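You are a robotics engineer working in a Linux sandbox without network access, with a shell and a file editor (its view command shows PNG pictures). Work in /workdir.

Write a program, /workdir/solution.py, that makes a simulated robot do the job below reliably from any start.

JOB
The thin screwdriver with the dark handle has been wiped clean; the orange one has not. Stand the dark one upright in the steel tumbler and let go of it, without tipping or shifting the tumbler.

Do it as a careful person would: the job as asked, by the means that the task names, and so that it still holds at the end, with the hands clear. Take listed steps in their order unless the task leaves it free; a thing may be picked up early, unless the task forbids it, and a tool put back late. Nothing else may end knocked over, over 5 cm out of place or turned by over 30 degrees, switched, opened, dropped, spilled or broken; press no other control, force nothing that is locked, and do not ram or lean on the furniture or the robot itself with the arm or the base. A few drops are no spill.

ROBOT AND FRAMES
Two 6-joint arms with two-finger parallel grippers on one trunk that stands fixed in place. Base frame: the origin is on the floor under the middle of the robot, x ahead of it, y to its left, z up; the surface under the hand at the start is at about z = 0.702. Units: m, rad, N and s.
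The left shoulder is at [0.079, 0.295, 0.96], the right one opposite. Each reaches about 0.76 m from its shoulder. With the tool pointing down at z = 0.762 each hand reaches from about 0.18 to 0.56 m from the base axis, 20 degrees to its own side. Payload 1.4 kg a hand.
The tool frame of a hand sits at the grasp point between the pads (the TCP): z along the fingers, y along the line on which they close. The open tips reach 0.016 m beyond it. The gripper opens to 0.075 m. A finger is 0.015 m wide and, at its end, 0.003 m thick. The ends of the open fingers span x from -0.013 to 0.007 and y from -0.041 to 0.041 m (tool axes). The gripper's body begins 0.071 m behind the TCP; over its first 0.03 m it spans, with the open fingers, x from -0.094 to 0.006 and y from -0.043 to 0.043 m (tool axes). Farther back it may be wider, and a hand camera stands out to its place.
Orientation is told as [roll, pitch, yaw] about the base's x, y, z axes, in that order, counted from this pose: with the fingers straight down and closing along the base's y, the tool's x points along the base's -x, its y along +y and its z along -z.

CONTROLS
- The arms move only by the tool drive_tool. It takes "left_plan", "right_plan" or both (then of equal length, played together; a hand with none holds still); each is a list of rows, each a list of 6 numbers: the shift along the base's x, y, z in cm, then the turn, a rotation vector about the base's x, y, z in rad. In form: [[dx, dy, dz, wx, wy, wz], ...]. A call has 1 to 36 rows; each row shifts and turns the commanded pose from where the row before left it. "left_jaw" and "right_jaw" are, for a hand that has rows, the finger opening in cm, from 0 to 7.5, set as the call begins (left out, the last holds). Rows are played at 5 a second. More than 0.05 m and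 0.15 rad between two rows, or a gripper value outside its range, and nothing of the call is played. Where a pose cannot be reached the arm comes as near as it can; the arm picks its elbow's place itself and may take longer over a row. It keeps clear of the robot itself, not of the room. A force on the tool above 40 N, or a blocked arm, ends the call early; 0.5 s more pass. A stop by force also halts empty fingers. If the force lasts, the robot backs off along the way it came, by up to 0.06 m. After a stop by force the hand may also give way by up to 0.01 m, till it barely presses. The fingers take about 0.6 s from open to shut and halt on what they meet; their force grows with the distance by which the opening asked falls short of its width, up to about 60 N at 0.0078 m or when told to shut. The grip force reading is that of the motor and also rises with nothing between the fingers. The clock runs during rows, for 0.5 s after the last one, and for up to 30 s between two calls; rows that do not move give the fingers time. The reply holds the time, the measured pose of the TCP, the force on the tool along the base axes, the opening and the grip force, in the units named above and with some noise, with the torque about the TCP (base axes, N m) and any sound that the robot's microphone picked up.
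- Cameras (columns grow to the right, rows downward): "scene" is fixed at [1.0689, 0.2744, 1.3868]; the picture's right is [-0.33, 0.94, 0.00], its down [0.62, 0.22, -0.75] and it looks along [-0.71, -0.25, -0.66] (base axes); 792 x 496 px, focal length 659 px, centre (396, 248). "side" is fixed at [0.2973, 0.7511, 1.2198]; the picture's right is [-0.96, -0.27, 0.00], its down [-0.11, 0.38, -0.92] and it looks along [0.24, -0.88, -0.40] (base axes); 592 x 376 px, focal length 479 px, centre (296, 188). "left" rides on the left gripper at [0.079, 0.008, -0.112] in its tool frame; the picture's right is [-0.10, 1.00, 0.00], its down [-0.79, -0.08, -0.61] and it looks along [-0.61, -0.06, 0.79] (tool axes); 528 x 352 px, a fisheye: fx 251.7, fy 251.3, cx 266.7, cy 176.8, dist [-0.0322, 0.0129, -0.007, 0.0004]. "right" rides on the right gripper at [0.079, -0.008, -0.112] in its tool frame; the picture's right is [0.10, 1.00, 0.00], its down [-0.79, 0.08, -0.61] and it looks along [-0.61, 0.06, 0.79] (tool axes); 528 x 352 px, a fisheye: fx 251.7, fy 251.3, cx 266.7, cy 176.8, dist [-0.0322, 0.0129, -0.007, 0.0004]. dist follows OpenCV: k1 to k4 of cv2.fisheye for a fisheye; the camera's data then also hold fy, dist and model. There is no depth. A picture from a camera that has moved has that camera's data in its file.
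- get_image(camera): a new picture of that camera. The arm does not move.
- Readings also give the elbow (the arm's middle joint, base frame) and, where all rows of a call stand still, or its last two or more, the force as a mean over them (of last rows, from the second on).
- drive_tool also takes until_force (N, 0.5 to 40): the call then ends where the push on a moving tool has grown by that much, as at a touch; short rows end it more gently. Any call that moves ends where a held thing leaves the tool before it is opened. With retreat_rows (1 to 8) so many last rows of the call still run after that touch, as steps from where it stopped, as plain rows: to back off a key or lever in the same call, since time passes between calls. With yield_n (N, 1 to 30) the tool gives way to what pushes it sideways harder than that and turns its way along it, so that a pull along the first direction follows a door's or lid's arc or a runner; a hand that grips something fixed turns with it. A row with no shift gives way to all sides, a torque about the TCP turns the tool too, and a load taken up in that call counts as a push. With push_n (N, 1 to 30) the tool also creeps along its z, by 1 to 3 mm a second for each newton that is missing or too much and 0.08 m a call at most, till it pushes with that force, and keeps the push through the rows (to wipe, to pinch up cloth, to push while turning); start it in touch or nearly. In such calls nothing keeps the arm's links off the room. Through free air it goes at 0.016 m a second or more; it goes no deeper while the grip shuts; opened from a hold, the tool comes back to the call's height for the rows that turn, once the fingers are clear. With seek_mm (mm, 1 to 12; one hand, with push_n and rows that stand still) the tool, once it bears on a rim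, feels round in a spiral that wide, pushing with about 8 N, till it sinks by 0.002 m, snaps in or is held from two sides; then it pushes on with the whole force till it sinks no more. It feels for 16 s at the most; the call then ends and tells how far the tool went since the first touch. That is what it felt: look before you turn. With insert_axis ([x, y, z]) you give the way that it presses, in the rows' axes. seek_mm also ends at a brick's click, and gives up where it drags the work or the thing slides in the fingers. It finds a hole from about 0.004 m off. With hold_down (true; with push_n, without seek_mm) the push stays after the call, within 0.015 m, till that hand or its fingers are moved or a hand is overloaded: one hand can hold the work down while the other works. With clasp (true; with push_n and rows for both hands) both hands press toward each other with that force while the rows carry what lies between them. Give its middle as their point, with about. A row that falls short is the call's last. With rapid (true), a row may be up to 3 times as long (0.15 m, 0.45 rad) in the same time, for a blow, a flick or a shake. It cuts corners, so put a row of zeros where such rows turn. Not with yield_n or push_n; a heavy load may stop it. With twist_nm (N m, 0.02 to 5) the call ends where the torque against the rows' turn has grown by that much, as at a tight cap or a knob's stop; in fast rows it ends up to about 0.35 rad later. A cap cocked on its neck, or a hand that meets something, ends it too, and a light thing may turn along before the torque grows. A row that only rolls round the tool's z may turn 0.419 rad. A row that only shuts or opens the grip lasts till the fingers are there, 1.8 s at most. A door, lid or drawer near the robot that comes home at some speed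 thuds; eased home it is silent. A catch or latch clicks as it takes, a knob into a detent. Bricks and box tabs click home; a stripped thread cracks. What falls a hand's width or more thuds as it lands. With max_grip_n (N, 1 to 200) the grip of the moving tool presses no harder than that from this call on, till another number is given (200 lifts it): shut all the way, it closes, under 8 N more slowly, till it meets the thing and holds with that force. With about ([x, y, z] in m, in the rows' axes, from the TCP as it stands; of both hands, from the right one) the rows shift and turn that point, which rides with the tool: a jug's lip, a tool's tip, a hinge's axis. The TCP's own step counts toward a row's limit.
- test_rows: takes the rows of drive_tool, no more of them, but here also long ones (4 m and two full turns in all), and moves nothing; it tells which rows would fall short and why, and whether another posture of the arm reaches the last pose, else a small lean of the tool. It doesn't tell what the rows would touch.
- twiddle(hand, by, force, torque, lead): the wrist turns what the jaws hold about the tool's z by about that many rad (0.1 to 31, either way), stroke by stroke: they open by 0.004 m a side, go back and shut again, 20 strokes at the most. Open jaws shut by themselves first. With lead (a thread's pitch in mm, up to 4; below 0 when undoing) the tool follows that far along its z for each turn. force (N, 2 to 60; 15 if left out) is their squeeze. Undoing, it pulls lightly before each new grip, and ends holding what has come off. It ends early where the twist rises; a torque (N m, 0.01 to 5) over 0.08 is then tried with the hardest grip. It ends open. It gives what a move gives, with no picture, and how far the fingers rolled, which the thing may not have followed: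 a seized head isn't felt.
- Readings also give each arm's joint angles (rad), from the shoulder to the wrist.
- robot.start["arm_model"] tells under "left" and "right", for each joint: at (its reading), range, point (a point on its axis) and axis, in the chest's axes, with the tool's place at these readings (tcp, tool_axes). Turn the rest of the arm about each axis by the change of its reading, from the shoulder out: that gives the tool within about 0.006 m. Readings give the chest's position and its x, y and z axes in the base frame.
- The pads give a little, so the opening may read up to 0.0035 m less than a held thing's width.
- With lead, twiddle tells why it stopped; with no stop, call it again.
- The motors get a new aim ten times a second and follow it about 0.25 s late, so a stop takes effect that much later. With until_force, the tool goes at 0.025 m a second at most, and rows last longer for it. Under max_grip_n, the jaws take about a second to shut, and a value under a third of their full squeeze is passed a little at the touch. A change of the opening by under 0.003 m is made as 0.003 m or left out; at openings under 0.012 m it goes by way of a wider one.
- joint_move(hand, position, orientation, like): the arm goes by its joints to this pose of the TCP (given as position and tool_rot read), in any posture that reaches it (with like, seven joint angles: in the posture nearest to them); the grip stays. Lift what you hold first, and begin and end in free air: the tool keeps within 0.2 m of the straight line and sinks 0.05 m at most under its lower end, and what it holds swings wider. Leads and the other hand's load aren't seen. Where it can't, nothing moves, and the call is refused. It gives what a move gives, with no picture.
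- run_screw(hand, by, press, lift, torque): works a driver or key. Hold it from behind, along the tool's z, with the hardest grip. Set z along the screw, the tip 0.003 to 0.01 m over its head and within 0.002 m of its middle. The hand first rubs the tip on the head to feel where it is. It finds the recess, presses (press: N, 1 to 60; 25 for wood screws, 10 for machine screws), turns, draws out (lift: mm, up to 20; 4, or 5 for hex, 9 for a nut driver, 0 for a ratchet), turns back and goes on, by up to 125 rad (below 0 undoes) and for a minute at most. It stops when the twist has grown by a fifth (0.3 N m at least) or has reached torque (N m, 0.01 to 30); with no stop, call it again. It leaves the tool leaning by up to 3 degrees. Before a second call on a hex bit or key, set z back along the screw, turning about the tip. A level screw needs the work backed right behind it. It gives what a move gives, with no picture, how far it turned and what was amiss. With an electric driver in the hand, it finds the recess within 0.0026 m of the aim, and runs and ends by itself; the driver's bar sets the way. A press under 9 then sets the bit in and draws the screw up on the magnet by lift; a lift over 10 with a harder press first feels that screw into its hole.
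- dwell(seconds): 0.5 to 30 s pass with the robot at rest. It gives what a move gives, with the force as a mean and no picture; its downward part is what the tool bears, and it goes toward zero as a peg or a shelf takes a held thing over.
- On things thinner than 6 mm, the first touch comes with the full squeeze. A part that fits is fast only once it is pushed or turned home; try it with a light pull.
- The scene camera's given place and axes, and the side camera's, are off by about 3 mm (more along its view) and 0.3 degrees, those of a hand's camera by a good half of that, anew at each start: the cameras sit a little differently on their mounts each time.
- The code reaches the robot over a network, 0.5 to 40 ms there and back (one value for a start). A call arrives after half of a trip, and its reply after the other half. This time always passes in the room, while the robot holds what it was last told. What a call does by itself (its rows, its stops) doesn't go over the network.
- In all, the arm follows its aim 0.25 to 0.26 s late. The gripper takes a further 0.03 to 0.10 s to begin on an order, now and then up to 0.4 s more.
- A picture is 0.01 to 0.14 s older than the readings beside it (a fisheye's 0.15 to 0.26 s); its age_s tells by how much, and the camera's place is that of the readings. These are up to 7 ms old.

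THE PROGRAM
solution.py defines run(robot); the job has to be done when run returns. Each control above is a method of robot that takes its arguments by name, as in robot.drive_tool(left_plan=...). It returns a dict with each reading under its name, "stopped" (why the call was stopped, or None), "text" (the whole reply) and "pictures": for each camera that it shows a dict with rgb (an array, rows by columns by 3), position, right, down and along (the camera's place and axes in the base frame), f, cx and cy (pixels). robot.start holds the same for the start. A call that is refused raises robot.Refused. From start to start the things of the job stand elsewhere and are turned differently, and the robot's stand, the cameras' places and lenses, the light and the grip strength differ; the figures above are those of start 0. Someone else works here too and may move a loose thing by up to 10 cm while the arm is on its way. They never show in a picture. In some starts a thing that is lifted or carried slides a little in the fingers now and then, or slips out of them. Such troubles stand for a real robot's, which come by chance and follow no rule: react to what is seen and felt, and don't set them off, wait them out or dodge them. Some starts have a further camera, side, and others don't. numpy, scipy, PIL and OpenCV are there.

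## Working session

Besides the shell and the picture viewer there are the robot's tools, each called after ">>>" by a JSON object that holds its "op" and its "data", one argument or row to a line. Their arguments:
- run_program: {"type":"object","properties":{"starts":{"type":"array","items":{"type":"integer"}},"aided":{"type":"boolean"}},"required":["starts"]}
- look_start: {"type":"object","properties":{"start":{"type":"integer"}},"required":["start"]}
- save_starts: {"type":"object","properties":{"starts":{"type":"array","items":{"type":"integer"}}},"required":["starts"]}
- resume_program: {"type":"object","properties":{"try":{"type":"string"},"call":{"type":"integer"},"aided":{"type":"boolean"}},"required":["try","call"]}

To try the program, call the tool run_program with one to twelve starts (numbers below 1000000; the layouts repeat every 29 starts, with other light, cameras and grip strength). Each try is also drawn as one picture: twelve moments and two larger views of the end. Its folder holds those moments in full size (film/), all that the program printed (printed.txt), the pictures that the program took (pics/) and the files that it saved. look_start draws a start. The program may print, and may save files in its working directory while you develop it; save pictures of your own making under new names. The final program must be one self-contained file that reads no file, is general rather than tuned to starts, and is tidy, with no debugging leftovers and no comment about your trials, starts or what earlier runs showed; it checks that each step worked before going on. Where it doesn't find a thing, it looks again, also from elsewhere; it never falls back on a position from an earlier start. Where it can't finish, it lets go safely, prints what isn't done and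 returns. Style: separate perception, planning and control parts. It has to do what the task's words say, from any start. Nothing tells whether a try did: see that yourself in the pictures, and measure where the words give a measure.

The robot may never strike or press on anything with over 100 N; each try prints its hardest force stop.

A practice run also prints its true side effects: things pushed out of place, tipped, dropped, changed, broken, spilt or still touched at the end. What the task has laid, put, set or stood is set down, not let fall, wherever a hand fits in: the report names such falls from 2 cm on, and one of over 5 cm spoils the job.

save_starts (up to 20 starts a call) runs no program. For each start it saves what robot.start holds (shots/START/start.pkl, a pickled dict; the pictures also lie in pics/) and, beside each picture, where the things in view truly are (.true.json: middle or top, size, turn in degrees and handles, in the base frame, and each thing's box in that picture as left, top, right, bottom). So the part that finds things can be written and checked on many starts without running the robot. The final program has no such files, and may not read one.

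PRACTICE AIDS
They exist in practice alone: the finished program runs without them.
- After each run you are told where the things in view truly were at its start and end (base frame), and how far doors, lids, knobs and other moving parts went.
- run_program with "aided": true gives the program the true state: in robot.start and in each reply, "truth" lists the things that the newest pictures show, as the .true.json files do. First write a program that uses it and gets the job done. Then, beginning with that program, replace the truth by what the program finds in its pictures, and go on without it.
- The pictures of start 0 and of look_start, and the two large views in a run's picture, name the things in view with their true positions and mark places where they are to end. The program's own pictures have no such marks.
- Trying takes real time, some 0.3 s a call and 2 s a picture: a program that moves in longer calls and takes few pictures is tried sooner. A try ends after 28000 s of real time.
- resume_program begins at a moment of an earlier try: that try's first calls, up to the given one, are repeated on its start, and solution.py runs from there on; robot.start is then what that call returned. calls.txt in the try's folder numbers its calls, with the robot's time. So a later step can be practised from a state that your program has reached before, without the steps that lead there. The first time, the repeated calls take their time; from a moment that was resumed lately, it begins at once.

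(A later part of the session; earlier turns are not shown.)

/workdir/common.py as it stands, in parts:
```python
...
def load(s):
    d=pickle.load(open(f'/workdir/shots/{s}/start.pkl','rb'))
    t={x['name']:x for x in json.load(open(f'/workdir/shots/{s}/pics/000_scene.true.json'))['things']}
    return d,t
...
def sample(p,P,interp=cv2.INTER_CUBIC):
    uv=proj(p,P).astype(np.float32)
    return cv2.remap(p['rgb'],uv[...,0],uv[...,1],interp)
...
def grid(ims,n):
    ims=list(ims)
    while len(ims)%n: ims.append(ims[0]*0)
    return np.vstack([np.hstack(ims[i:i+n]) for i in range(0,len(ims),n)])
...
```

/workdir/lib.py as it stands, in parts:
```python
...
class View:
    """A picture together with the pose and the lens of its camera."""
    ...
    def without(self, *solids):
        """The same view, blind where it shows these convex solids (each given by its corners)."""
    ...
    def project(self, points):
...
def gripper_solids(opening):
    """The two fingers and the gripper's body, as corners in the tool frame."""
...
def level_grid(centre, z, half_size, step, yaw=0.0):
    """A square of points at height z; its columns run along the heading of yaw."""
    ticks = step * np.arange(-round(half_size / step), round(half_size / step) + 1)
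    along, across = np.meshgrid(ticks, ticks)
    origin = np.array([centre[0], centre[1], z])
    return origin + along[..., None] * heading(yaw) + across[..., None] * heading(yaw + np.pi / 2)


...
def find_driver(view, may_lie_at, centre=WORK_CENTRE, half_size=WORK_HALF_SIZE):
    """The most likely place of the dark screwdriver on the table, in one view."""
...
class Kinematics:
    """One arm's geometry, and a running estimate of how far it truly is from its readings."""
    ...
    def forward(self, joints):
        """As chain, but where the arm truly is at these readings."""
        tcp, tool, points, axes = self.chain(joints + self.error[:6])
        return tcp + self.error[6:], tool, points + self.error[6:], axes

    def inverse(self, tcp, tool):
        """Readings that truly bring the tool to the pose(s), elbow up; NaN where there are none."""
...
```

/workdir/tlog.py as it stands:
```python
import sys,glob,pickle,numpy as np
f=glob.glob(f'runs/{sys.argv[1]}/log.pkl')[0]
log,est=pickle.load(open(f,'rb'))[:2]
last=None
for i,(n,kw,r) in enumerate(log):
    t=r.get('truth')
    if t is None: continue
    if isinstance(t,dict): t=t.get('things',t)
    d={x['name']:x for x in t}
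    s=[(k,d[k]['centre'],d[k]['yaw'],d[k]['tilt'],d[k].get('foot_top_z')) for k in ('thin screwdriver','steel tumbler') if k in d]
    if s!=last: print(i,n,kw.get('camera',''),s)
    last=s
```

>>> {"op": "run_program", "data": {
  "starts": [1013,1014,1015,1016,1017,1018,1019,1020,1021,1022,1023,1024],
  "aided": true
}}

```text
start 1013: the program ran to its end; ended at 95 s after 54 calls; force stops 0; side effects: none; picture: runs/011_start1013/film.png
truly, at the start (base frame, m): thin screwdriver middle [0.43, -0.037, 0.709], turned -58.0 degrees; steel tumbler middle [0.576, 0.047, 0.752], turned 128.0 degrees; folded quilt middle [0.195, -0.759, 0.797], its own corners [[-0.12, -0.725, 0.789], [-0.119, -0.727, 0.805], [0.225, -1.074, 0.801], [0.225, -1.074, 0.789]], 50% lying open; folded bedspread middle [0.193, -0.756, 0.769], turned -135.0 degrees; large screwdriver middle [0.676, -0.372, 0.955], turned 51.0 degrees; folded blanket middle [0.19, -0.742, 0.728], turned -135.0 degrees; short screwdriver middle [0.504, 0.094, 0.711], turned -135.0 degrees; tape roll middle [0.698, -0.513, 0.966], turned -135.0 degrees
truly, at the end (base frame, m): thin screwdriver middle [0.593, 0.03, 0.778], turned 101.0 degrees; steel tumbler middle [0.576, 0.047, 0.752], turned 128.0 degrees; short screwdriver middle [0.504, 0.094, 0.711], turned -135.0 degrees; striped rag middle [0.877, -0.213, 0.954], its own corners [[0.982, -0.06, 0.942], [0.734, -0.255, 0.942], [0.861, -0.36, 0.942], [1.01, -0.24, 0.942]], 61% lying open; studded bracket middle [0.726, -0.358, 0.956], turned -132.0 degrees

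start 1014: the program ran to its end; ended at 123 s after 68 calls; force stops 0; side effects: none; picture: runs/011_start1014/film.png
truly, at the start (base frame, m): thin screwdriver middle [0.278, -0.268, 0.709], turned 65.0 degrees; steel tumbler middle [0.46, -0.196, 0.752], turned -64.0 degrees; large screwdriver middle [0.676, -0.372, 0.955], turned 51.0 degrees; short screwdriver middle [0.421, 0.011, 0.711], turned -135.0 degrees; folded quilt middle [0.195, -0.759, 0.797], its own corners [[-0.12, -0.725, 0.789], [-0.119, -0.727, 0.805], [0.226, -1.074, 0.801], [0.225, -1.074, 0.789]], 50% lying open
truly, at the end (base frame, m): thin screwdriver middle [0.466, -0.219, 0.779], turned 100.0 degrees; steel tumbler middle [0.46, -0.196, 0.752], turned -64.0 degrees; short screwdriver middle [0.421, 0.011, 0.711], turned -135.0 degrees; large screwdriver middle [0.676, -0.372, 0.955], turned 51.0 degrees; studded bracket middle [0.726, -0.358, 0.956], turned -132.0 degrees; screw packet middle [0.744, -0.419, 0.947]; leaflet middle [0.726, -0.456, 0.942], its own corners [[0.801, -0.441, 0.942], [0.664, -0.412, 0.942], [0.652, -0.471, 0.942], [0.789, -0.5, 0.942]], 100% lying open; studded bracket middle [0.784, -0.374, 0.956], turned -116.0 degrees; studded bracket middle [0.736, -0.466, 0.956], turned -41.0 degrees; tape roll middle [0.698, -0.513, 0.966], turned -135.0 degrees; screwdriver shaft middle [0.796, -0.412, 0.974], turned -152.0 degrees; studded bracket middle [0.834, -0.398, 0.956], turned 54.0 degrees

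start 1015: the program ran to its end; ended at 93 s after 52 calls; force stops 0; side effects: none; picture: runs/011_start1015/film.png
truly, at the start (base frame, m): thin screwdriver middle [0.535, 0.166, 0.709], turned 41.0 degrees; steel tumbler middle [0.74, 0.034, 0.752], turned 122.0 degrees
truly, at the end (base frame, m): thin screwdriver middle [0.744, 0.041, 0.77], turned -90.0 degrees; steel tumbler middle [0.74, 0.034, 0.752], turned 122.0 degrees; short screwdriver middle [0.704, 0.224, 0.711], turned -135.0 degrees; folded quilt middle [0.266, -0.759, 0.797], its own corners [[-0.049, -0.725, 0.789], [-0.048, -0.727, 0.805], [0.296, -1.074, 0.801], [0.296, -1.074, 0.789]], 50% lying open; folded bedspread middle [0.264, -0.756, 0.769], turned -135.0 degrees; striped rag middle [0.947, -0.213, 0.954], its own corners [[1.053, -0.06, 0.942], [0.804, -0.255, 0.942], [0.932, -0.36, 0.942], [1.081, -0.24, 0.942]], 61% lying open; folded blanket middle [0.261, -0.742, 0.728], turned -135.0 degrees

start 1016: the program ran to its end; ended at 142 s after 84 calls; force stops 0; side effects: none; picture: runs/011_start1016/film.png
truly, at the start (base frame, m): thin screwdriver middle [0.566, -0.183, 0.709], turned -160.0 degrees; steel tumbler middle [0.658, -0.003, 0.752], turned 24.0 degrees; folded quilt middle [0.265, -0.759, 0.797], its own corners [[-0.05, -0.725, 0.789], [-0.048, -0.727, 0.805], [0.296, -1.074, 0.801], [0.296, -1.074, 0.789]], 50% lying open; folded bedspread middle [0.264, -0.756, 0.769], turned -135.0 degrees; folded blanket middle [0.261, -0.742, 0.728], turned -135.0 degrees; short screwdriver middle [0.53, 0.049, 0.711], turned -135.0 degrees
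truly, at the end (base frame, m): thin screwdriver middle [0.67, -0.022, 0.778], turned 100.0 degrees; steel tumbler middle [0.658, -0.003, 0.752], turned 24.0 degrees; short screwdriver middle [0.53, 0.049, 0.711], turned -135.0 degrees; striped rag middle [0.947, -0.213, 0.954], its own corners [[1.053, -0.06, 0.942], [0.804, -0.255, 0.942], [0.932, -0.36, 0.942], [1.081, -0.24, 0.942]], 61% lying open; studded bracket middle [0.796, -0.358, 0.956], turned -132.0 degrees; large screwdriver middle [0.747, -0.372, 0.955], turned 51.0 degrees; screwdriver handle middle [0.912, -0.317, 0.953], turned 25.0 degrees; studded bracket middle [0.854, -0.374, 0.956], turned -116.0 degrees; screw packet middle [0.815, -0.419, 0.947]

start 1017: the program ran to its end; ended at 90 s after 48 calls; force stops 0; side effects: none; picture: runs/011_start1017/film.png
truly, at the start (base frame, m): thin screwdriver middle [0.322, -0.133, 0.709], turned 99.0 degrees; steel tumbler middle [0.64, -0.023, 0.752], turned 166.0 degrees; short screwdriver middle [0.463, -0.018, 0.711], turned -135.0 degrees; large screwdriver middle [0.747, -0.372, 0.955], turned 51.0 degrees
truly, at the end (base frame, m): thin screwdriver middle [0.651, -0.045, 0.779], turned 115.0 degrees; steel tumbler middle [0.64, -0.023, 0.752], turned 166.0 degrees; short screwdriver middle [0.463, -0.018, 0.711], turned -135.0 degrees; studded bracket middle [0.796, -0.358, 0.956], turned -132.0 degrees; striped rag middle [0.947, -0.213, 0.954], its own corners [[1.053, -0.06, 0.942], [0.804, -0.255, 0.942], [0.932, -0.36, 0.942], [1.081, -0.24, 0.942]], 61% lying open; large screwdriver middle [0.747, -0.372, 0.955], turned 51.0 degrees; studded bracket middle [0.854, -0.374, 0.956], turned -116.0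 degrees; screw packet middle [0.815, -0.419, 0.947]

start 1018: the program ran to its end; ended at 92 s after 50 calls; force stops 0; side effects: none; picture: runs/011_start1018/film.png
truly, at the start (base frame, m): thin screwdriver middle [0.545, -0.042, 0.709], turned -27.0 degrees; steel tumbler middle [0.662, -0.014, 0.752], turned 162.0 degrees; short screwdriver middle [0.61, 0.059, 0.711], turned -135.0 degrees
truly, at the end (base frame, m): thin screwdriver middle [0.675, -0.036, 0.778], turned 76.0 degrees; steel tumbler middle [0.662, -0.014, 0.752], turned 162.0 degrees; short screwdriver middle [0.61, 0.059, 0.711], turned -135.0 degrees; studded bracket middle [0.867, -0.358, 0.956], turned -132.0 degrees; large screwdriver middle [0.817, -0.372, 0.955], turned 51.0 degrees; striped rag middle [1.018, -0.213, 0.954], its own corners [[1.123, -0.06, 0.942], [0.875, -0.255, 0.942], [1.003, -0.36, 0.942], [1.151, -0.24, 0.942]], 61% lying open

start 1019: the program ran to its end; ended at 133 s after 76 calls; force stops 0; side effects: none; picture: runs/011_start1019/film.png
truly, at the start (base frame, m): thin screwdriver middle [0.599, -0.203, 0.709], turned -32.0 degrees; steel tumbler middle [0.732, 0.036, 0.752], turned -44.0 degrees
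truly, at the end (base frame, m): thin screwdriver middle [0.744, 0.014, 0.778], turned 84.0 degrees; steel tumbler middle [0.732, 0.036, 0.752], turned -44.0 degrees; short screwdriver middle [0.626, 0.023, 0.711], turned -135.0 degrees; striped rag middle [0.912, -0.248, 0.954], its own corners [[1.017, -0.095, 0.942], [0.769, -0.29, 0.942], [0.897, -0.395, 0.942], [1.045, -0.275, 0.942]], 61% lying open; studded bracket middle [0.761, -0.393, 0.956], turned -132.0 degrees; screwdriver handle middle [0.877, -0.352, 0.953], turned 25.0 degrees; large screwdriver middle [0.711, -0.407, 0.955], turned 51.0 degrees

start 1020: the program ran to its end; ended at 128 s after 77 calls; force stops 0; side effects: none; picture: runs/011_start1020/film.png
truly, at the start (base frame, m): thin screwdriver middle [0.338, -0.178, 0.709], turned 133.0 degrees; steel tumbler middle [0.561, -0.08, 0.752], turned 48.0 degrees; short screwdriver middle [0.495, 0.085, 0.711], turned -135.0 degrees; large screwdriver middle [0.711, -0.336, 0.955], turned 51.0 degrees
truly, at the end (base frame, m): thin screwdriver middle [0.575, -0.099, 0.778], turned 100.0 degrees; steel tumbler middle [0.561, -0.08, 0.752], turned 48.0 degrees; short screwdriver middle [0.495, 0.085, 0.711], turned -135.0 degrees; large screwdriver middle [0.711, -0.336, 0.955], turned 51.0 degrees; studded bracket middle [0.761, -0.323, 0.956], turned -132.0 degrees; screw packet middle [0.779, -0.383, 0.947]; studded bracket middle [0.819, -0.338, 0.956], turned -116.0 degrees; striped rag middle [0.912, -0.177, 0.954], its own corners [[1.017, -0.025, 0.942], [0.769, -0.22, 0.942], [0.897, -0.325, 0.942], [1.045, -0.204, 0.942]], 61% lying open; studded bracket middle [0.772, -0.431, 0.956], turned -41.0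 degrees; screwdriver shaft middle [0.831, -0.377, 0.974], turned -152.0 degrees; studded bracket middle [0.869, -0.363, 0.956], turned 54.0 degrees; tape roll middle [0.733, -0.477, 0.966], turned -135.0 degrees

start 1021: the program ran to its end; ended at 189 s after 103 calls; force stops 0; side effects: none; picture: runs/011_start1021/film.png
truly, at the start (base frame, m): thin screwdriver middle [0.509, -0.088, 0.709], turned 95.0 degrees; steel tumbler middle [0.619, 0.103, 0.752], turned -143.0 degrees; short screwdriver middle [0.484, 0.074, 0.711], turned -135.0 degrees
truly, at the end (base frame, m): thin screwdriver middle [0.637, 0.087, 0.778], turned 111.0 degrees; steel tumbler middle [0.619, 0.103, 0.752], turned -143.0 degrees; short screwdriver middle [0.484, 0.074, 0.711], turned -135.0 degrees; striped rag middle [0.912, -0.177, 0.954], its own corners [[1.017, -0.025, 0.942], [0.769, -0.22, 0.942], [0.897, -0.325, 0.942], [1.045, -0.204, 0.942]], 61% lying open

start 1022: the program ran to its end; ended at 135 s after 73 calls; force stops 0; side effects: none; picture: runs/011_start1022/film.png
truly, at the start (base frame, m): thin screwdriver middle [0.447, -0.29, 0.709], turned 36.0 degrees; steel tumbler middle [0.664, -0.012, 0.752], turned 15.0 degrees; short screwdriver middle [0.519, -0.033, 0.711], turned -135.0 degrees
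truly, at the end (base frame, m): thin screwdriver middle [0.674, -0.035, 0.779], turned 113.0 degrees; steel tumbler middle [0.664, -0.012, 0.752], turned 15.0 degrees; short screwdriver middle [0.519, -0.033, 0.711], turned -135.0 degrees; striped rag middle [0.983, -0.248, 0.954], its own corners [[1.088, -0.096, 0.942], [0.84, -0.29, 0.942], [0.967, -0.395, 0.942], [1.116, -0.275, 0.942]], 61% lying open; studded bracket middle [0.832, -0.393, 0.956], turned -132.0 degrees; large screwdriver middle [0.782, -0.407, 0.955], turned 51.0 degrees

start 1023: the program ran to its end; ended at 93 s after 50 calls; force stops 0; side effects: none; picture: runs/011_start1023/film.png
truly, at the start (base frame, m): thin screwdriver middle [0.475, 0.081, 0.709], turned -114.0 degrees; steel tumbler middle [0.8, 0.12, 0.752], turned -58.0 degrees; short screwdriver middle [0.638, 0.229, 0.711], turned -135.0 degrees
truly, at the end (base frame, m): thin screwdriver middle [0.456, 0.079, 0.709], turned -131.0 degrees; steel tumbler middle [0.797, 0.105, 0.752], turned -60.0 degrees; short screwdriver middle [0.638, 0.229, 0.711], turned -135.0 degrees; folded quilt middle [0.266, -0.688, 0.797], its own corners [[-0.049, -0.654, 0.789], [-0.048, -0.657, 0.805], [0.296, -1.003, 0.801], [0.296, -1.003, 0.789]], 50% lying open; folded bedspread middle [0.264, -0.686, 0.769], turned -135.0 degrees; folded blanket middle [0.261, -0.671, 0.728], turned -135.0 degrees; striped rag middle [0.947, -0.142, 0.954], its own corners [[1.053, 0.011, 0.942], [0.804, -0.184, 0.942], [0.932, -0.289, 0.942], [1.081, -0.169, 0.942]], 61% lying open

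start 1024: the program ran to its end; ended at 141 s after 83 calls; force stops 0; side effects: none; picture: runs/011_start1024/film.png
truly, at the start (base frame, m): thin screwdriver middle [0.415, -0.297, 0.709], turned 83.0 degrees; steel tumbler middle [0.602, -0.02, 0.752], turned -145.0 degrees; short screwdriver middle [0.473, -0.008, 0.711], turned -135.0 degrees; large screwdriver middle [0.711, -0.407, 0.955], turned 51.0 degrees
truly, at the end (base frame, m): thin screwdriver middle [0.595, -0.022, 0.77], turned 33.0 degrees; steel tumbler middle [0.602, -0.02, 0.752], turned -145.0 degrees; short screwdriver middle [0.473, -0.008, 0.711], turned -135.0 degrees; striped rag middle [0.912, -0.248, 0.954], its own corners [[1.017, -0.095, 0.942], [0.769, -0.29, 0.942], [0.897, -0.395, 0.942], [1.045, -0.275, 0.942]], 61% lying open; studded bracket middle [0.761, -0.393, 0.956], turned -132.0 degrees; large screwdriver middle [0.711, -0.407, 0.955], turned 51.0 degrees; screwdriver handle middle [0.877, -0.352, 0.953], turned 25.0 degrees
```

```bash
cd /workdir && python3 inhand.py '011_*'; grep -h beyond runs/011_*/notes.txt | tr '\n' ';'; echo; cat runs/011_start1023/notes.txt | cut -c1-170; python3 tlog.py 011_start1023 | sed 's/thin screwdriver//;s/steel tumbler//'
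```

```text
011_start1013 foot [0.708, 0.848] lean~12 [] 18:[52.2 -4.  32.4] 23:[45.5 -5.2 28.7]
011_start1014 foot [0.709, 0.849] lean~11 [] 12:[-32.1  -0.5   9.7] 36:[45.2  2.1 28.3] 41:[51.1 -2.9 28.6] 44:[50.8  2.4 25. ]
011_start1015 foot [0.706, 0.835] lean~30 [] 15:[48.1  4.2 29.4] 22:[ 69.6 -12.3  32.4] 23:[ 31.3 -11.9  23.8] 24:[ 54.7 -11.8  31.3] 28:[51.6 -7.4 34.2]
011_start1016 foot [0.708, 0.848] lean~12 [] 19:[ 40.7  -2.2 -18. ] 48:[49.3 -2.3 31.4]
011_start1017 foot [0.709, 0.849] lean~11 [] 15:[52.3  5.2 29.4] 20:[42.8  9.8 28.7] 23:[48.4 10.8 32.3]
011_start1018 foot [0.708, 0.848] lean~12 [] 14:[45.  -3.4 32.4] 21:[46.7  5.6 32.1]
011_start1019 foot [0.709, 0.848] lean~16 [] 15:[-23.7  -0.2  28.3] 45:[46.5  3.1 27.2] 50:[60.3 11.  23.3] 55:[55.4  2.3 24. ]
011_start1020 foot [0.709, 0.848] lean~16 [] 15:[54.   4.  11.2] 48:[50.8  4.2 32.7] 53:[58.2  2.2 35.2]
011_start1021 foot [0.709, 0.848] lean~16 [] 34:[ 45.2  -5.6 -20.9] 42:[ 45.9   0.4 -20.7] 69:[50.2 -3.1 35.5] 74:[59.3  3.4 34.9] 89:[53.2  4.  34.1]
011_start1022 foot [0.709, 0.849] lean~11 [] 15:[-26.5  -4.1   8.6] 23:[-26.6   2.2   8.8] 43:[38.5 -5.7 25.6] 49:[ 62.2 -21.6  21.6] 53:[54.1 -3.3 22.2]
011_start1023 foot [0.702, 0.715] lean~91 [(42, 'steel tumbler', array([ -3., -15.,   1.]))] 
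011_start1024 foot [0.706, 0.834] lean~30 [] 20:[-50.5  -1.3  -1.6] 32:[-47.8   3.9   0.1] 52:[57.7 -5.7 39.9] 58:[52.6  4.2 45. ] 61:[52.7 12.3 46.6]
#16 beyond 0.002800000000000022;#42 beyond 0.001999999999999999 [2.366 1.205 1.185];#10 beyond 0.002900000000000011;#34 beyond 0.002099999999999988;#56 beyond 0.002600000000000044 [1.889 0.618 3.172];#13 beyond 0.002800000000000022;#40 beyond 0.0031000000000001 [ 1.326 -0.363  3.839];#17 beyond 0.0039000000000000094;#46 beyond 0.002799999999999911;#71 beyond 0.0018000000000000212 [0.675 0.643 9.317];#13 beyond 0.002099999999999988;#35 beyond 0.0037000000000000314 [-0.286 -0.383  0.68 ];#12 beyond 0.002800000000000022;#38 beyond 0.002100000000000099 [ 1.738  2.059 20.576];#13 beyond 0.002700000000000033;#43 beyond 0.002800000000000022;#64 beyond 0.0037000000000000314 [1.515 0.219 4.206];#13 beyond 0.003;#46 beyond 0.002499999999999944;#65 beyond 0.002499999999999944 [ 2.842 -0.146  8.661];#32 beyond 0.002699999999999922;#67 beyond 0.002800000000000022;#90 beyond 0.002400000000000066 [1.26  0.592 8.486];#13 beyond 0.002800000000000022;#41 beyond 0.0019000000000000102;#61 beyond 0.0019000000000000102 [0.862 1.441 4.482];#13 beyond 0.002700000000000033;#37 beyond 0.002400000000000066 [  0.464   0.294 -13.571];#18 beyond 0.002800000000000022;#50 beyond 0.003;#71 beyond 0.002799999999999911 [2.757 0.666 9.169];
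#0    look left (array([ 4.6, -1.4,  2.1]), array([-1.2,  0.9,  1.1]))
#0    look right (array([0.5, 2.4, 6.9]), array([ 2.2, -0.4,  1.6]))
#0 pick left 1.0574741284534603 10.0 None Lying(middle=array([0.479, 0.076, 0.709]), yaw=np.float64(-1.9809487010135636), score=0.9719109535217285)
#5    look left (array([-0.3,  0.5, -0. ]), array([0.6, 0.1, 0.2]))
#5 close Lying(middle=array([0.479, 0.077, 0.709]), yaw=np.float64(-2.020218609183436), score=0.8356049060821533)
#9    look left (array([-0.2, -2.2, -0.7]), array([-0.1, -0.1,  0.2]))
#9 last Lying(middle=array([0.487, 0.095, 0.709]), yaw=np.float64(-1.967858731623606), score=0.7806755304336548)
#13       step 2.7 3.9
#13 beyond 0.002700000000000033
#14    look left (array([-0.7,  2.1,  0.8]), array([-0.1,  0.2, -0.3]))
#14 at grasp [-2.927  1.355  2.381]
#15 width 0.0
#16    look left (array([-0.4, -0.8,  1.2]), array([-0. ,  0.1, -0.1]))
#19    look left (array([ 0.8,  0.8, -1.1]), array([ 0.1, -0.1,  0.3]))
#23    look left (array([ 0.7,  0.5, -3.1]), array([ 0.3,  0.4, -0.3]))
#23 tumbler look (array([0.807, 0.115, 0.802]), 0.6935550570487976) [0.806 0.116 0.802]
#33       step -5.1 2.6
#34       step 0.4 2.2
#35       step 0.2 3.6
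#36       step -0.8 2.1
#37       step 2.4 2.2
#37 beyond 0.002400000000000066 [  0.464   0.294 -13.571]
#48    look left (array([-1. , -2.7,  1.3]), array([ 0. , -0.2, -0.3]))
0 start  [('', [0.475, 0.081, 0.709], -114.0, 0, [0.702, 0.715]), ('', [0.8, 0.12, 0.752], -58.0, 0, [0.702, 0.802])]
15 drive_tool  [('', [0.456, 0.079, 0.709], -131.0, 0, [0.702, 0.715]), ('', [0.8, 0.12, 0.752], -58.0, 0, [0.702, 0.802])]
42 drive_tool  [('', [0.456, 0.079, 0.709], -131.0, 0, [0.702, 0.715]), ('', [0.797, 0.105, 0.753], -60.0, 1, [0.702, 0.804])]
44 drive_tool  [('', [0.456, 0.079, 0.709], -131.0, 0, [0.702, 0.715]), ('', [0.797, 0.105, 0.752], -60.0, 0, [0.702, 0.802])]
```

```bash
cd /workdir && cat > rows.py <<'EOF'
import pickle,sys,numpy as np
log,est=pickle.load(open(f'runs/{sys.argv[1]}/log.pkl','rb'))[:2]
np.set_printoptions(precision=1,suppress=True,linewidth=220)
for i in range(int(sys.argv[2]),min(len(log),int(sys.argv[3])+1)):
    n,kw,r=log[i]
    if n=='drive_tool':
        h='right' if 'right_plan' in kw else 'left'
        d={x['name']:x for x in r.get('truth',[])}; s=d.get('thin screwdriver')
        rows=np.array(kw[h+'_plan']); print(i,len(rows),rows[:,:3].sum(0)*10,kw.get(h+'_jaw',''),'->',np.array(r[h+'_position'])*1000,(np.array(r[h+'_tool_rot'])*1000).astype(int),r[h+'_force'],r[h+'_grip_width'],*([s['centre'],s['tilt'],s['foot_top_z'][0]] if s else []))
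EOF
python3 rows.py 011_start1018 27 41; echo; python3 rows.py 011_start1015 22 43; echo; python3 rows.py 011_start1024 60 74
```

```text
27 2 [-0.  -0.3 -2.5]  -> [659.7 -36.7 966.6] [  321 -1274   133] [0.0, -0.1, 1.3] 0.0143 [0.672, -0.026, 0.897] 91 0.827
31 11 [  1.2  -0.2 -86.9]  -> [663.9 -38.3 878.3] [  314 -1262   138] [-2.5, -0.2, 1.5] 0.0143 [0.675, -0.028, 0.81] 90 0.739
32 2 [-2.7  1.3  1.1]  -> [660.9 -38.5 873.5] [  309 -1255   145] [1.1, 0.8, -0.7] 0.0143 [0.672, -0.03, 0.804] 90 0.734
33 2 [-0.1  1.4  5.2]  -> [660.6 -37.8 874. ] [  314 -1260   140] [2.5, 0.8, -0.6] 0.0143 [0.672, -0.029, 0.804] 90 0.734
34 2 [0.1 0.8 4.8]  -> [660.2 -37.3 874.4] [  323 -1262   138] [3.0, 1.4, -0.7] 0.0143 [0.672, -0.028, 0.805] 90 0.734
35 2 [0.5 0.4 4.4]  -> [660.1 -37.4 874.4] [  318 -1262   138] [2.2, 0.4, -2.1] 0.0143 [0.672, -0.029, 0.804] 90 0.734
37 7 [  0.9   0.5 -21. ]  -> [662.3 -35.4 871.4] [  335 -1284   122] [-2.9, -1.4, 1.2] 0.0143 [0.676, -0.027, 0.803] 92 0.732
38 2 [ 0.  0. -3.]  -> [662.8 -35.4 870.5] [  340 -1288   119] [-0.7, -0.2, 1.3] 0.0143 [0.677, -0.027, 0.802] 92 0.731
39 2 [0.  0.  7.1]  -> [662.7 -35.8 870.5] [  338 -1286   118] [0.1, 1.1, 0.2] 0.0143 [0.676, -0.027, 0.801] 92 0.731

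22 28 [169.7 -58.3 160. ]  -> [663.8  55.3 929.6] [  68 -824 -501] [-11.1, 4.4, -2.4] 0.0142 [0.636, 0.069, 0.844] 62 0.779
23 2 [-2.2  1.2 -6.9]  -> [660.6  57.3 904.3] [  40 -804 -485] [13.6, -5.7, 0.8] 0.0142 [0.651, 0.062, 0.852] 66 0.785
24 2 [ 0.5 -0.5 14.6]  -> [663.4  55.3 929.9] [  46 -867 -496] [9.9, -3.6, 0.7] 0.0142 [0.647, 0.063, 0.855] 66 0.788
25 2 [-1.9  1.2 -7.1]  -> [659.1  56.9 916.1] [  38 -840 -492] [-0.3, -0.8, -1.4] 0.0142 [0.642, 0.065, 0.842] 64 0.776
26 2 [ 1.8 -0.2  4.6]  -> [663.4  55.7 935.6] [  45 -873 -497] [5.1, -2.2, 0.8] 0.0142 [0.648, 0.063, 0.861] 66 0.794
28 18 [72.2  1.5 34.2]  -> [735.2  57.1 979.4] [  -84 -1302  -326] [-3.7, 0.4, 1.2] 0.0142 [0.747, 0.047, 0.901] 91 0.831
29 2 [ 0.2 -0.3 -7.7]  -> [735.7  57.3 968.3] [  -86 -1297  -325] [-8.1, 3.3, 1.4] 0.0142 [0.747, 0.047, 0.89] 91 0.82
30 2 [-0.2 -0.4  1.7]  -> [735.   56.7 966.6] [  -92 -1290  -325] [-8.7, 2.1, -0.5] 0.0142 [0.746, 0.046, 0.888] 90 0.818
31 2 [0.4 0.1 3.2]  -> [735.4  56.5 967.4] [  -93 -1293  -325] [-2.9, 0.1, -0.1] 0.0142 [0.747, 0.046, 0.888] 90 0.818
32 2 [0.1 0.2 2.5]  -> [736.2  57.2 970.1] [  -94 -1296  -317] [-7.3, 2.1, -0.6] 0.0142 [0.748, 0.047, 0.891] 91 0.821
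36 11 [  0.1  -0.4 -85.9]  -> [737.   55.8 892.6] [  -94 -1304  -317] [1.0, 0.2, 1.8] 0.0142 [0.749, 0.047, 0.815] 91 0.744
37 2 [-0.8  0.7 -7. ]  -> [736.   56.8 884.7] [  -96 -1298  -318] [-3.8, 0.9, 1.3] 0.0142 [0.748, 0.047, 0.807] 91 0.737
39 8 [  0.1  -0.1 -27.4]  -> [737.   56.8 858.3] [  -98 -1302  -316] [-2.0, 1.2, 2.1] 0.0142 [0.749, 0.047, 0.781] 91 0.71
40 2 [ 0.  0. -3.]  -> [737.5  56.6 858.4] [  -98 -1309  -316] [-5.3, 1.9, 2.0] 0.0142 [0.75, 0.047, 0.781] 91 0.71
41 2 [0.  0.  8.1]  -> [737.7  56.9 858.9] [  -98 -1309  -316] [-3.1, 1.2, 0.5] 0.0142 [0.75, 0.047, 0.781] 91 0.71

61 18 [47.4  3.1 51.4]  -> [607.3 -37.1 943.9] [  194 -1204   342] [-1.4, 0.5, 0.2] 0.014 [0.617, -0.018, 0.889] 97 0.818
62 2 [ 3.2 -3.4 -2.4]  -> [611.  -42.7 939.6] [  183 -1203   342] [1.8, 1.8, 1.2] 0.014 [0.621, -0.025, 0.884] 97 0.814
63 2 [0.1 1.4 1.2]  -> [611.2 -41.2 940.2] [  185 -1209   342] [0.4, 0.8, 1.3] 0.014 [0.622, -0.024, 0.885] 97 0.815
67 11 [  0.1  -0.3 -85.3]  -> [613.  -41.4 857.4] [  187 -1212   339] [0.1, 2.2, 1.8] 0.014 [0.624, -0.024, 0.802] 98 0.732
68 2 [-1.5  0.3 -2.1]  -> [612.3 -41.5 854.1] [  197 -1208   330] [0.4, 0.1, 2.7] 0.014 [0.622, -0.024, 0.799] 97 0.729
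70 8 [ -0.6   0.4 -24.8]  -> [613.6 -41.1 834.2] [  197 -1222   328] [-0.1, 0.4, 1.7] 0.014 [0.625, -0.023, 0.78] 98 0.709
71 2 [ 0.  0. -3.]  -> [614.  -40.7 834. ] [  199 -1225   327] [-1.6, 0.6, 2.7] 0.0139 [0.625, -0.023, 0.78] 98 0.709
72 2 [0.  0.  7.8]  -> [614.  -40.7 834.2] [  199 -1225   327] [-2.2, -0.9, -0.6] 0.014 [0.625, -0.023, 0.78] 98 0.709
```

```bash
cd /workdir
python3 rows.py 011_start1024 44 61; grep -E "pick|last|close|at grasp" runs/011_start1024/notes.txt | cut -c1-150; ls runs/011_start1024/pics | grep png | tr '\n' ' '; python3 rows.py 011_start1015 41 45
```

```text
44 2 [-1.8  0.7 -2.9]  -> [ 343.  -272.5  746.4] [  -17   396 -2101] [0.7, 0.1, 1.7] 0.04 [0.371, -0.231, 0.709] 0 0.702
45 2 [-0.9  1.1 -0.8]  -> [ 341.2 -270.8  744.8] [  -31   403 -2105] [-2.0, 0.7, 2.1] 0.04 [0.371, -0.231, 0.709] 0 0.702
47 5 [-1.9 -5.6 -9.3]  -> [ 340.2 -275.6  736.9] [  -33   398 -2110] [-1.1, 1.2, 2.0] 0.04 [0.371, -0.231, 0.709] 0 0.702
48 2 [-0.8 -0.8 -1. ]  -> [ 340.2 -276.7  735.4] [  -30   399 -2112] [-0.9, 1.8, 2.2] 0.04 [0.371, -0.231, 0.709] 0 0.702
49 7 [ -1.    0.1 -18.7]  -> [ 337.7 -275.3  722.1] [  -28   403 -2113] [-3.8, -0.4, 10.0] 0.0398 [0.371, -0.231, 0.709] 0 0.702
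50 2 [ 0.  0. -3.]  -> [ 337.8 -275.5  722.1] [  -33   421 -2124] [-6.2, -3.3, 14.4] 0.0398 [0.371, -0.231, 0.709] 0 0.702
52 5 [0. 0. 0.] 0 -> [ 342.1 -275.9  721.8] [  -21   428 -2121] [-4.6, -1.6, 10.0] 0.0142 [0.374, -0.23, 0.71] 1 0.702
54 6 [-2.9 -0.1 33.2]  -> [ 333.2 -276.5  742.5] [  -38   365 -2112] [2.4, -1.8, -4.6] 0.0142 [0.364, -0.232, 0.724] 6 0.71
55 2 [ 5.3  0.7 10.8]  -> [ 336.6 -276.8  752. ] [  -33   379 -2105] [-0.1, 1.2, -2.0] 0.0142 [0.366, -0.23, 0.734] 6 0.721
56 2 [2.4 1.  2.8]  -> [ 340.  -276.3  755.4] [  -16   387 -2096] [1.4, -0.9, -3.4] 0.0142 [0.37, -0.23, 0.738] 5 0.726
58 34 [222.  230.3 132.6]  -> [564.1 -47.  892.7] [  44 -665  527] [-7.9, -4.8, -2.0] 0.0142 [0.548, -0.052, 0.836] 65 0.769
59 2 [-1.9  1.  -4.2]  -> [563.8 -44.1 889.6] [  21 -672  544] [1.8, 1.4, 0.7] 0.0142 [0.548, -0.049, 0.833] 65 0.766
61 18 [47.4  3.1 51.4]  -> [607.3 -37.1 943.9] [  194 -1204   342] [-1.4, 0.5, 0.2] 0.014 [0.617, -0.018, 0.889] 97 0.818
#0 pick right 3.468035935925091 -20.0 Lying(middle=array([ 0.37 , -0.24 ,  0.709]), yaw=np.float64(1.0471975511965976), score=0.0) Lying(middle=array(
#5 close Lying(middle=array([ 0.414, -0.307,  0.709]), yaw=np.float64(1.457349925415265), score=0.9735124111175537)
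#12 last Lying(middle=array([ 0.414, -0.306,  0.709]), yaw=np.float64(1.4704398948052226), score=0.6691184639930725)
#19 at grasp [-2.761 -1.423  7.025]
#38 pick right 0.02391510431277486 20.0 None Lying(middle=array([ 0.37 , -0.24 ,  0.709]), yaw=np.float64(1.0471975511965976), score=0.0)
#41 close Lying(middle=array([ 0.369, -0.24 ,  0.709]), yaw=np.float64(1.0210176124166823), score=0.9341634511947632)
#46 last Lying(middle=array([ 0.367, -0.246,  0.709]), yaw=np.float64(1.0079276430267248), score=0.8298417329788208)
#51 at grasp [-1.403  0.399  6.741]
000_left.png 000_right.png 000_scene.png 000_side.png 007_right.png 015_right.png 024_right.png 026_right.png 031_right.png 035_right.png 051_right.png 057_right.png 063_right.png 065_right.png 070_right.png 074_right.png 079_scene.png 080_side.png 081_right.png 084_right.png 089_scene.png 090_side.png 091_right.png 093_right.png 098_right.png 099_scene.png 100_side.png 41 2 [0.  0.  8.1]  -> [737.7  56.9 858.9] [  -98 -1309  -316] [-3.1, 1.2, 0.5] 0.0142 [0.75, 0.047, 0.781] 91 0.71
45 5 [0. 0. 0.] 6.5 -> [737.3  56.9 858.2] [  -96 -1305  -318] [-2.0, 0.6, 0.0] 0.0647 [0.744, 0.041, 0.77] 108 0.706
```

```bash
cd /workdir && cat > closeups.py <<'EOF'
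"""collect (view, true lying in map frame approx) for hand pictures in which the screwdriver lies on the table"""
import glob,pickle,numpy as np,lib,cv2,sys
from common import *
items=[]
for f in sorted(glob.glob('runs/00[45]_*/log.pkl')+glob.glob('runs/011_*/log.pkl')):
    log,est=pickle.load(open(f,'rb'))[:2]
    K={h:lib.Kinematics(log[0][2],h) for h in lib.HANDS}
    for c,h,e,cam in est:
        if c==0 or cam is None: continue
        r=next(log[j][2] for j in range(c,-1,-1) if log[j][0]!='get_image')
        d={x['name']:x for x in log[c][2]['truth']}; s=d.get('thin screwdriver')
        if s is None or s['centre'][2]>0.7105 or r[h+'_grip_width']<0.03: continue
        K[h].error=e
        tcp,tool,_,_=K[h].forward(np.array(r[h+'_joint angles'])[K[h].JOINTS])
        if np.linalg.norm(tcp-s['centre'])>0.2: continue
        v=lib.View(log[c][2]['pictures'][h]); v.position,v.axes=cam
        v=v.without(*[tcp+so@tool.T for so in lib.gripper_solids(r[h+'_grip_width'])])
        items.append((f.split('/')[1],c,v,np.array(s['centre']),np.radians(s['yaw']),tcp,tool))
pickle.dump(items,open('cache/closeups.pkl','wb')); print(len(items))
EOF
python3 closeups.py; python3 - <<'EOF'
import pickle,numpy as np,lib,cv2
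from common import grid
items=pickle.load(open('cache/closeups.pkl','rb'))
ims=[]
sel=[it for it in items if it[0] in('011_start1023','011_start1024','005_start1','005_start5','005_start10','011_start1013','011_start1021')]
for run,c,v,m,yaw,tcp,tool in sel[:36]:
    f=lib.find_driver(v,lambda p:p[...,0]>0,m,0.13)
    P=lib.level_grid(f.middle,lib.AXIS_Z,0.1,0.0005,f.yaw)[150:251]
    col,seen=v.sample(P); im=np.clip(col*1.5,0,255).astype(np.uint8)[...,::-1].copy(); im[~seen]//=2
    for x in (60,204,340): cv2.line(im,(x,0),(x,15),(0,255,255))
    cv2.putText(im,f'{run[9:]} #{c} {f.score:.2f} h{(tcp[2]-0.702)*1000:.0f}',(2,96),0,0.45,(0,255,255)); ims.append(im)
cv2.imwrite('view/close.png',grid(ims,3))
EOF
```

```text
119
```

View /workdir/view/close.png

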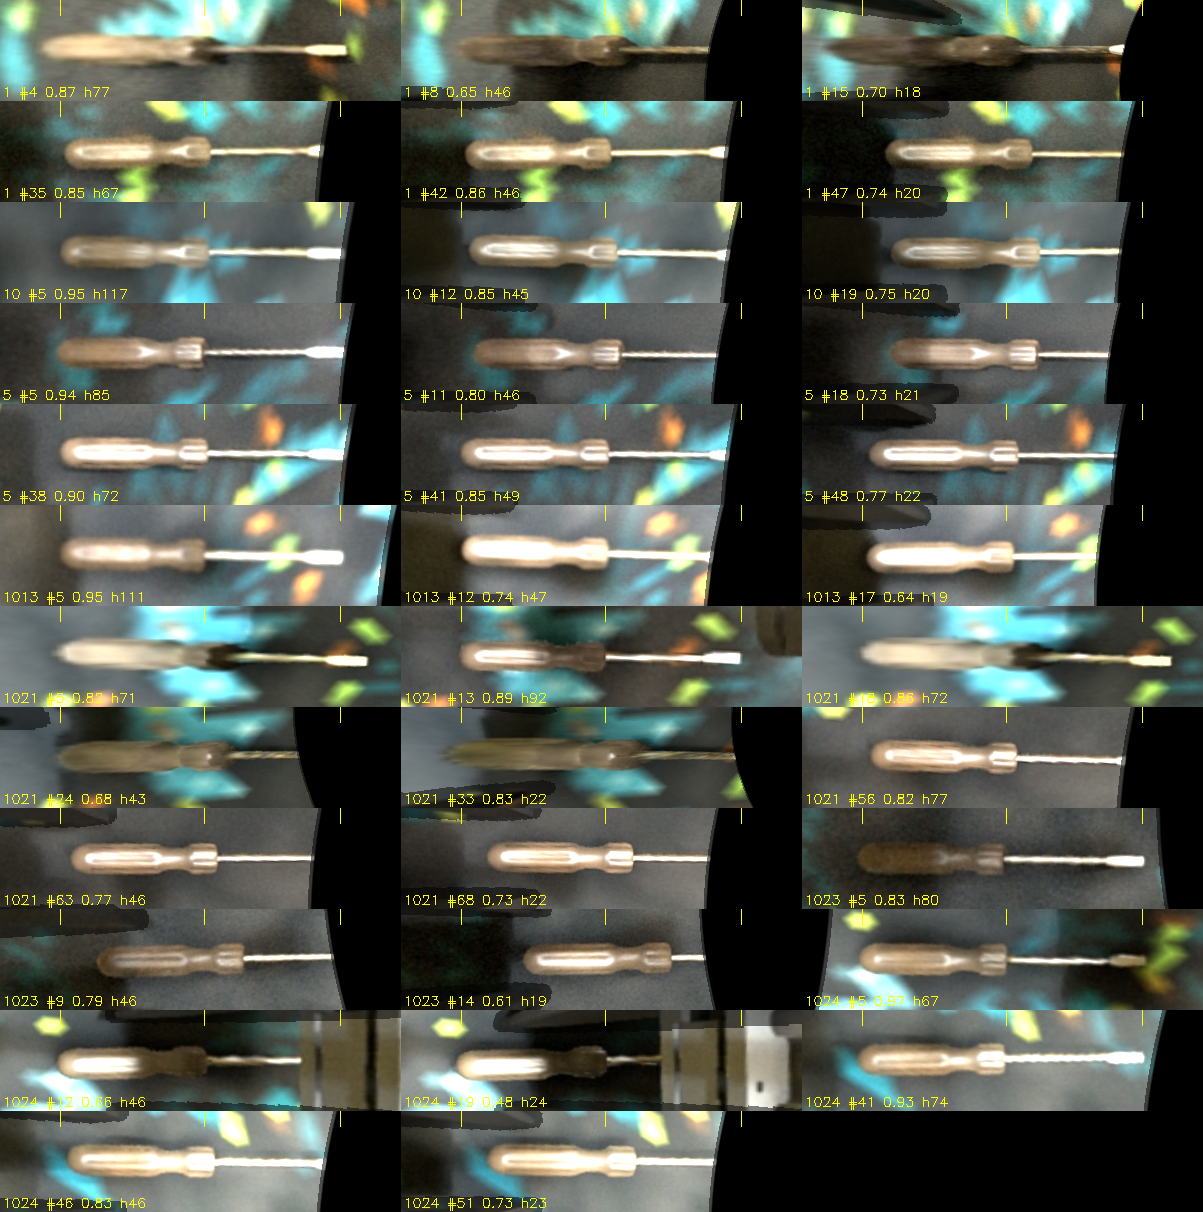

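```bash
cd /workdir && python3 - <<'EOF'
import pickle,numpy as np,glob,lib
np.set_printoptions(precision=3,suppress=True,linewidth=200)
log,est=pickle.load(open('runs/011_start1015/log.pkl','rb'))[:2]
for i in list(range(21,33))+[39]:
    n,kw,r=log[i]
    if n=='drive_tool': print(i,r['time'],np.array(r['left_joint angles'])[[0,1,3,4,5,6]],r['left_force'])
# lag per joint (command minus reading) over all runs
rows=[]
for f in sorted(glob.glob('runs/011_*/log.pkl')+glob.glob('runs/005_*/log.pkl')):
    log,est=pickle.load(open(f,'rb'))[:2]; s=log[0][2]
    for h in lib.HANDS:
        K=lib.Kinematics(s,h)
        p=np.array(s[h+'_position']); R=lib.Rotation.from_euler('xyz',s[h+'_tool_rot']).as_matrix()@lib.TOOL_DOWN
        qprev=np.array(s[h+'_joint angles'])[K.JOINTS]
        for i,(n,kw,r) in enumerate(log):
            if n=='drive_tool' and h+'_plan' in kw:
                for row in np.array(kw[h+'_plan']):
                    p=p+row[:3]/100; R=lib.Rotation.from_rotvec(row[3:]).as_matrix()@R
                q=np.array(r[h+'_joint angles'])[K.JOINTS]; qc=K.inverse(p,R)
                rows.append(np.r_[len(kw[h+'_plan']),q,qc-q,q-qprev,hash(f)%1000]); qprev=q
rows=np.array(rows); rows=rows[np.isfinite(rows).all(1)]
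big=rows[:,0]>6
for j in range(6):
    up=big&(rows[:,13+j]>0.05); dn=big&(rows[:,13+j]<-0.05)
    print(j,'lag up %.4f±%.4f  down %.4f±%.4f'%(rows[up,7+j].mean(),rows[up,7+j].std(),rows[dn,7+j].mean(),rows[dn,7+j].std()))
EOF
```

```text
22 63.4 [ 0.386  1.115  0.503  0.698  1.555 -0.077] [-11.1, 4.4, -2.4]
23 64.3 [ 0.38   1.086  0.648  0.604  1.534 -0.073] [13.6, -5.7, 0.8]
24 65.3 [ 0.379  1.019  0.71   0.545  1.525 -0.075] [9.9, -3.6, 0.7]
25 66.2 [ 0.379  1.021  0.747  0.536  1.525 -0.075] [-0.3, -0.8, -1.4]
26 67.1 [ 0.379  1.014  0.7    0.555  1.525 -0.077] [5.1, -2.2, 0.8]
28 72.7 [ 0.326  1.026  0.827 -0.014  1.487  0.   ] [-3.7, 0.4, 1.2]
29 73.8 [ 0.325  1.037  0.848 -0.042  1.487  0.   ] [-8.1, 3.3, 1.4]
30 74.7 [ 0.325  1.04   0.843 -0.033  1.478  0.   ] [-8.7, 2.1, -0.5]
31 75.6 [ 0.325  1.042  0.841 -0.035  1.478  0.   ] [-2.9, 0.1, -0.1]
32 76.5 [ 0.325  1.04   0.836 -0.031  1.484  0.002] [-7.3, 2.1, -0.6]
39 82.3 [ 0.325  1.192  0.997 -0.349  1.482  0.002] [-2.0, 1.2, 2.1]
0 lag up 0.0030±0.0026  down -0.0037±0.0025
1 lag up 0.0125±0.0051  down -0.0103±0.0148
2 lag up 0.0039±0.0079  down -0.0129±0.0401
3 lag up 0.0108±0.0289  down -0.0082±0.0077
4 lag up 0.0056±0.0035  down -0.0033±0.0052
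5 lag up 0.0035±0.0060  down -0.0048±0.0033
```

```bash
cd /workdir && cat > hover.py <<'EOF'
"""collect hover states: scene view + hand view + estimated tool pose + truth"""
import glob,pickle,numpy as np,lib,cv2,sys
from common import *
items=[]
for f in sorted(glob.glob('runs/00[45]_*/log.pkl')+glob.glob('runs/011_*/log.pkl')):
    log,est=pickle.load(open(f,'rb'))[:2]
    K={h:lib.Kinematics(log[0][2],h) for h in lib.HANDS}
    h=est[-1][1]; scene=None
    for i,(n,kw,r) in enumerate(log):
        for c,hh,e,_ in est:
            if c<=i: K[hh].error=e
        if n!='get_image': R=r; continue
        if kw['camera']=='scene': scene=(i,lib.View(r['pictures']['scene'])); continue
        if kw['camera']!=h: continue
        d={x['name']:x for x in r['truth']}; s=d.get('thin screwdriver')
        if s is None or s['centre'][2]<0.72: continue
        q=np.array(R[h+'_joint angles'])[K[h].JOINTS]
        tcp,tool,_,_=K[h].forward(q)
        rt=np.array(R[h+'_position']); rR=lib.Rotation.from_euler('xyz',R[h+'_tool_rot']).as_matrix()@lib.TOOL_DOWN
        v=lib.View(r['pictures'][h]); C=tool@rR.T; v.position,v.axes=tcp+C@(v.position-rt),C@v.axes
        items.append(dict(run=f.split('/')[1],i=i,view=v,scene=scene[1] if scene and scene[0]>i-3 else None,tcp=tcp,tool=tool,w=R[h+'_grip_width'],truth=d,first=lib.View(log[0][2]['pictures']['scene'])))
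pickle.dump(items,open('cache/hover.pkl','wb')); print(len(items))
EOF
python3 hover.py; python3 - <<'EOF'
import pickle,numpy as np,lib,cv2
from common import grid
items=pickle.load(open('cache/hover.pkl','rb'))
ims=[]
for it in items:
    s=it['truth']['thin screwdriver']
    if it['scene'] is None or s['centre'][2]<0.87: continue
    v=it['scene']; u=v.project(np.array(s['centre'])-[0,0,0.02]).astype(int)
    im=cv2.copyMakeBorder(v.rgb,200,200,200,200,0)[u[1]+120:u[1]+300,u[0]+160:u[0]+240]
    im=cv2.resize(im[...,::-1],None,fx=2,fy=2,interpolation=cv2.INTER_CUBIC); cv2.putText(im,it['run'][9:],(2,14),0,0.5,(0,255,255)); ims.append(im)
cv2.imwrite('view/close.png',grid(ims,8))
EOF
```

```text
185
```

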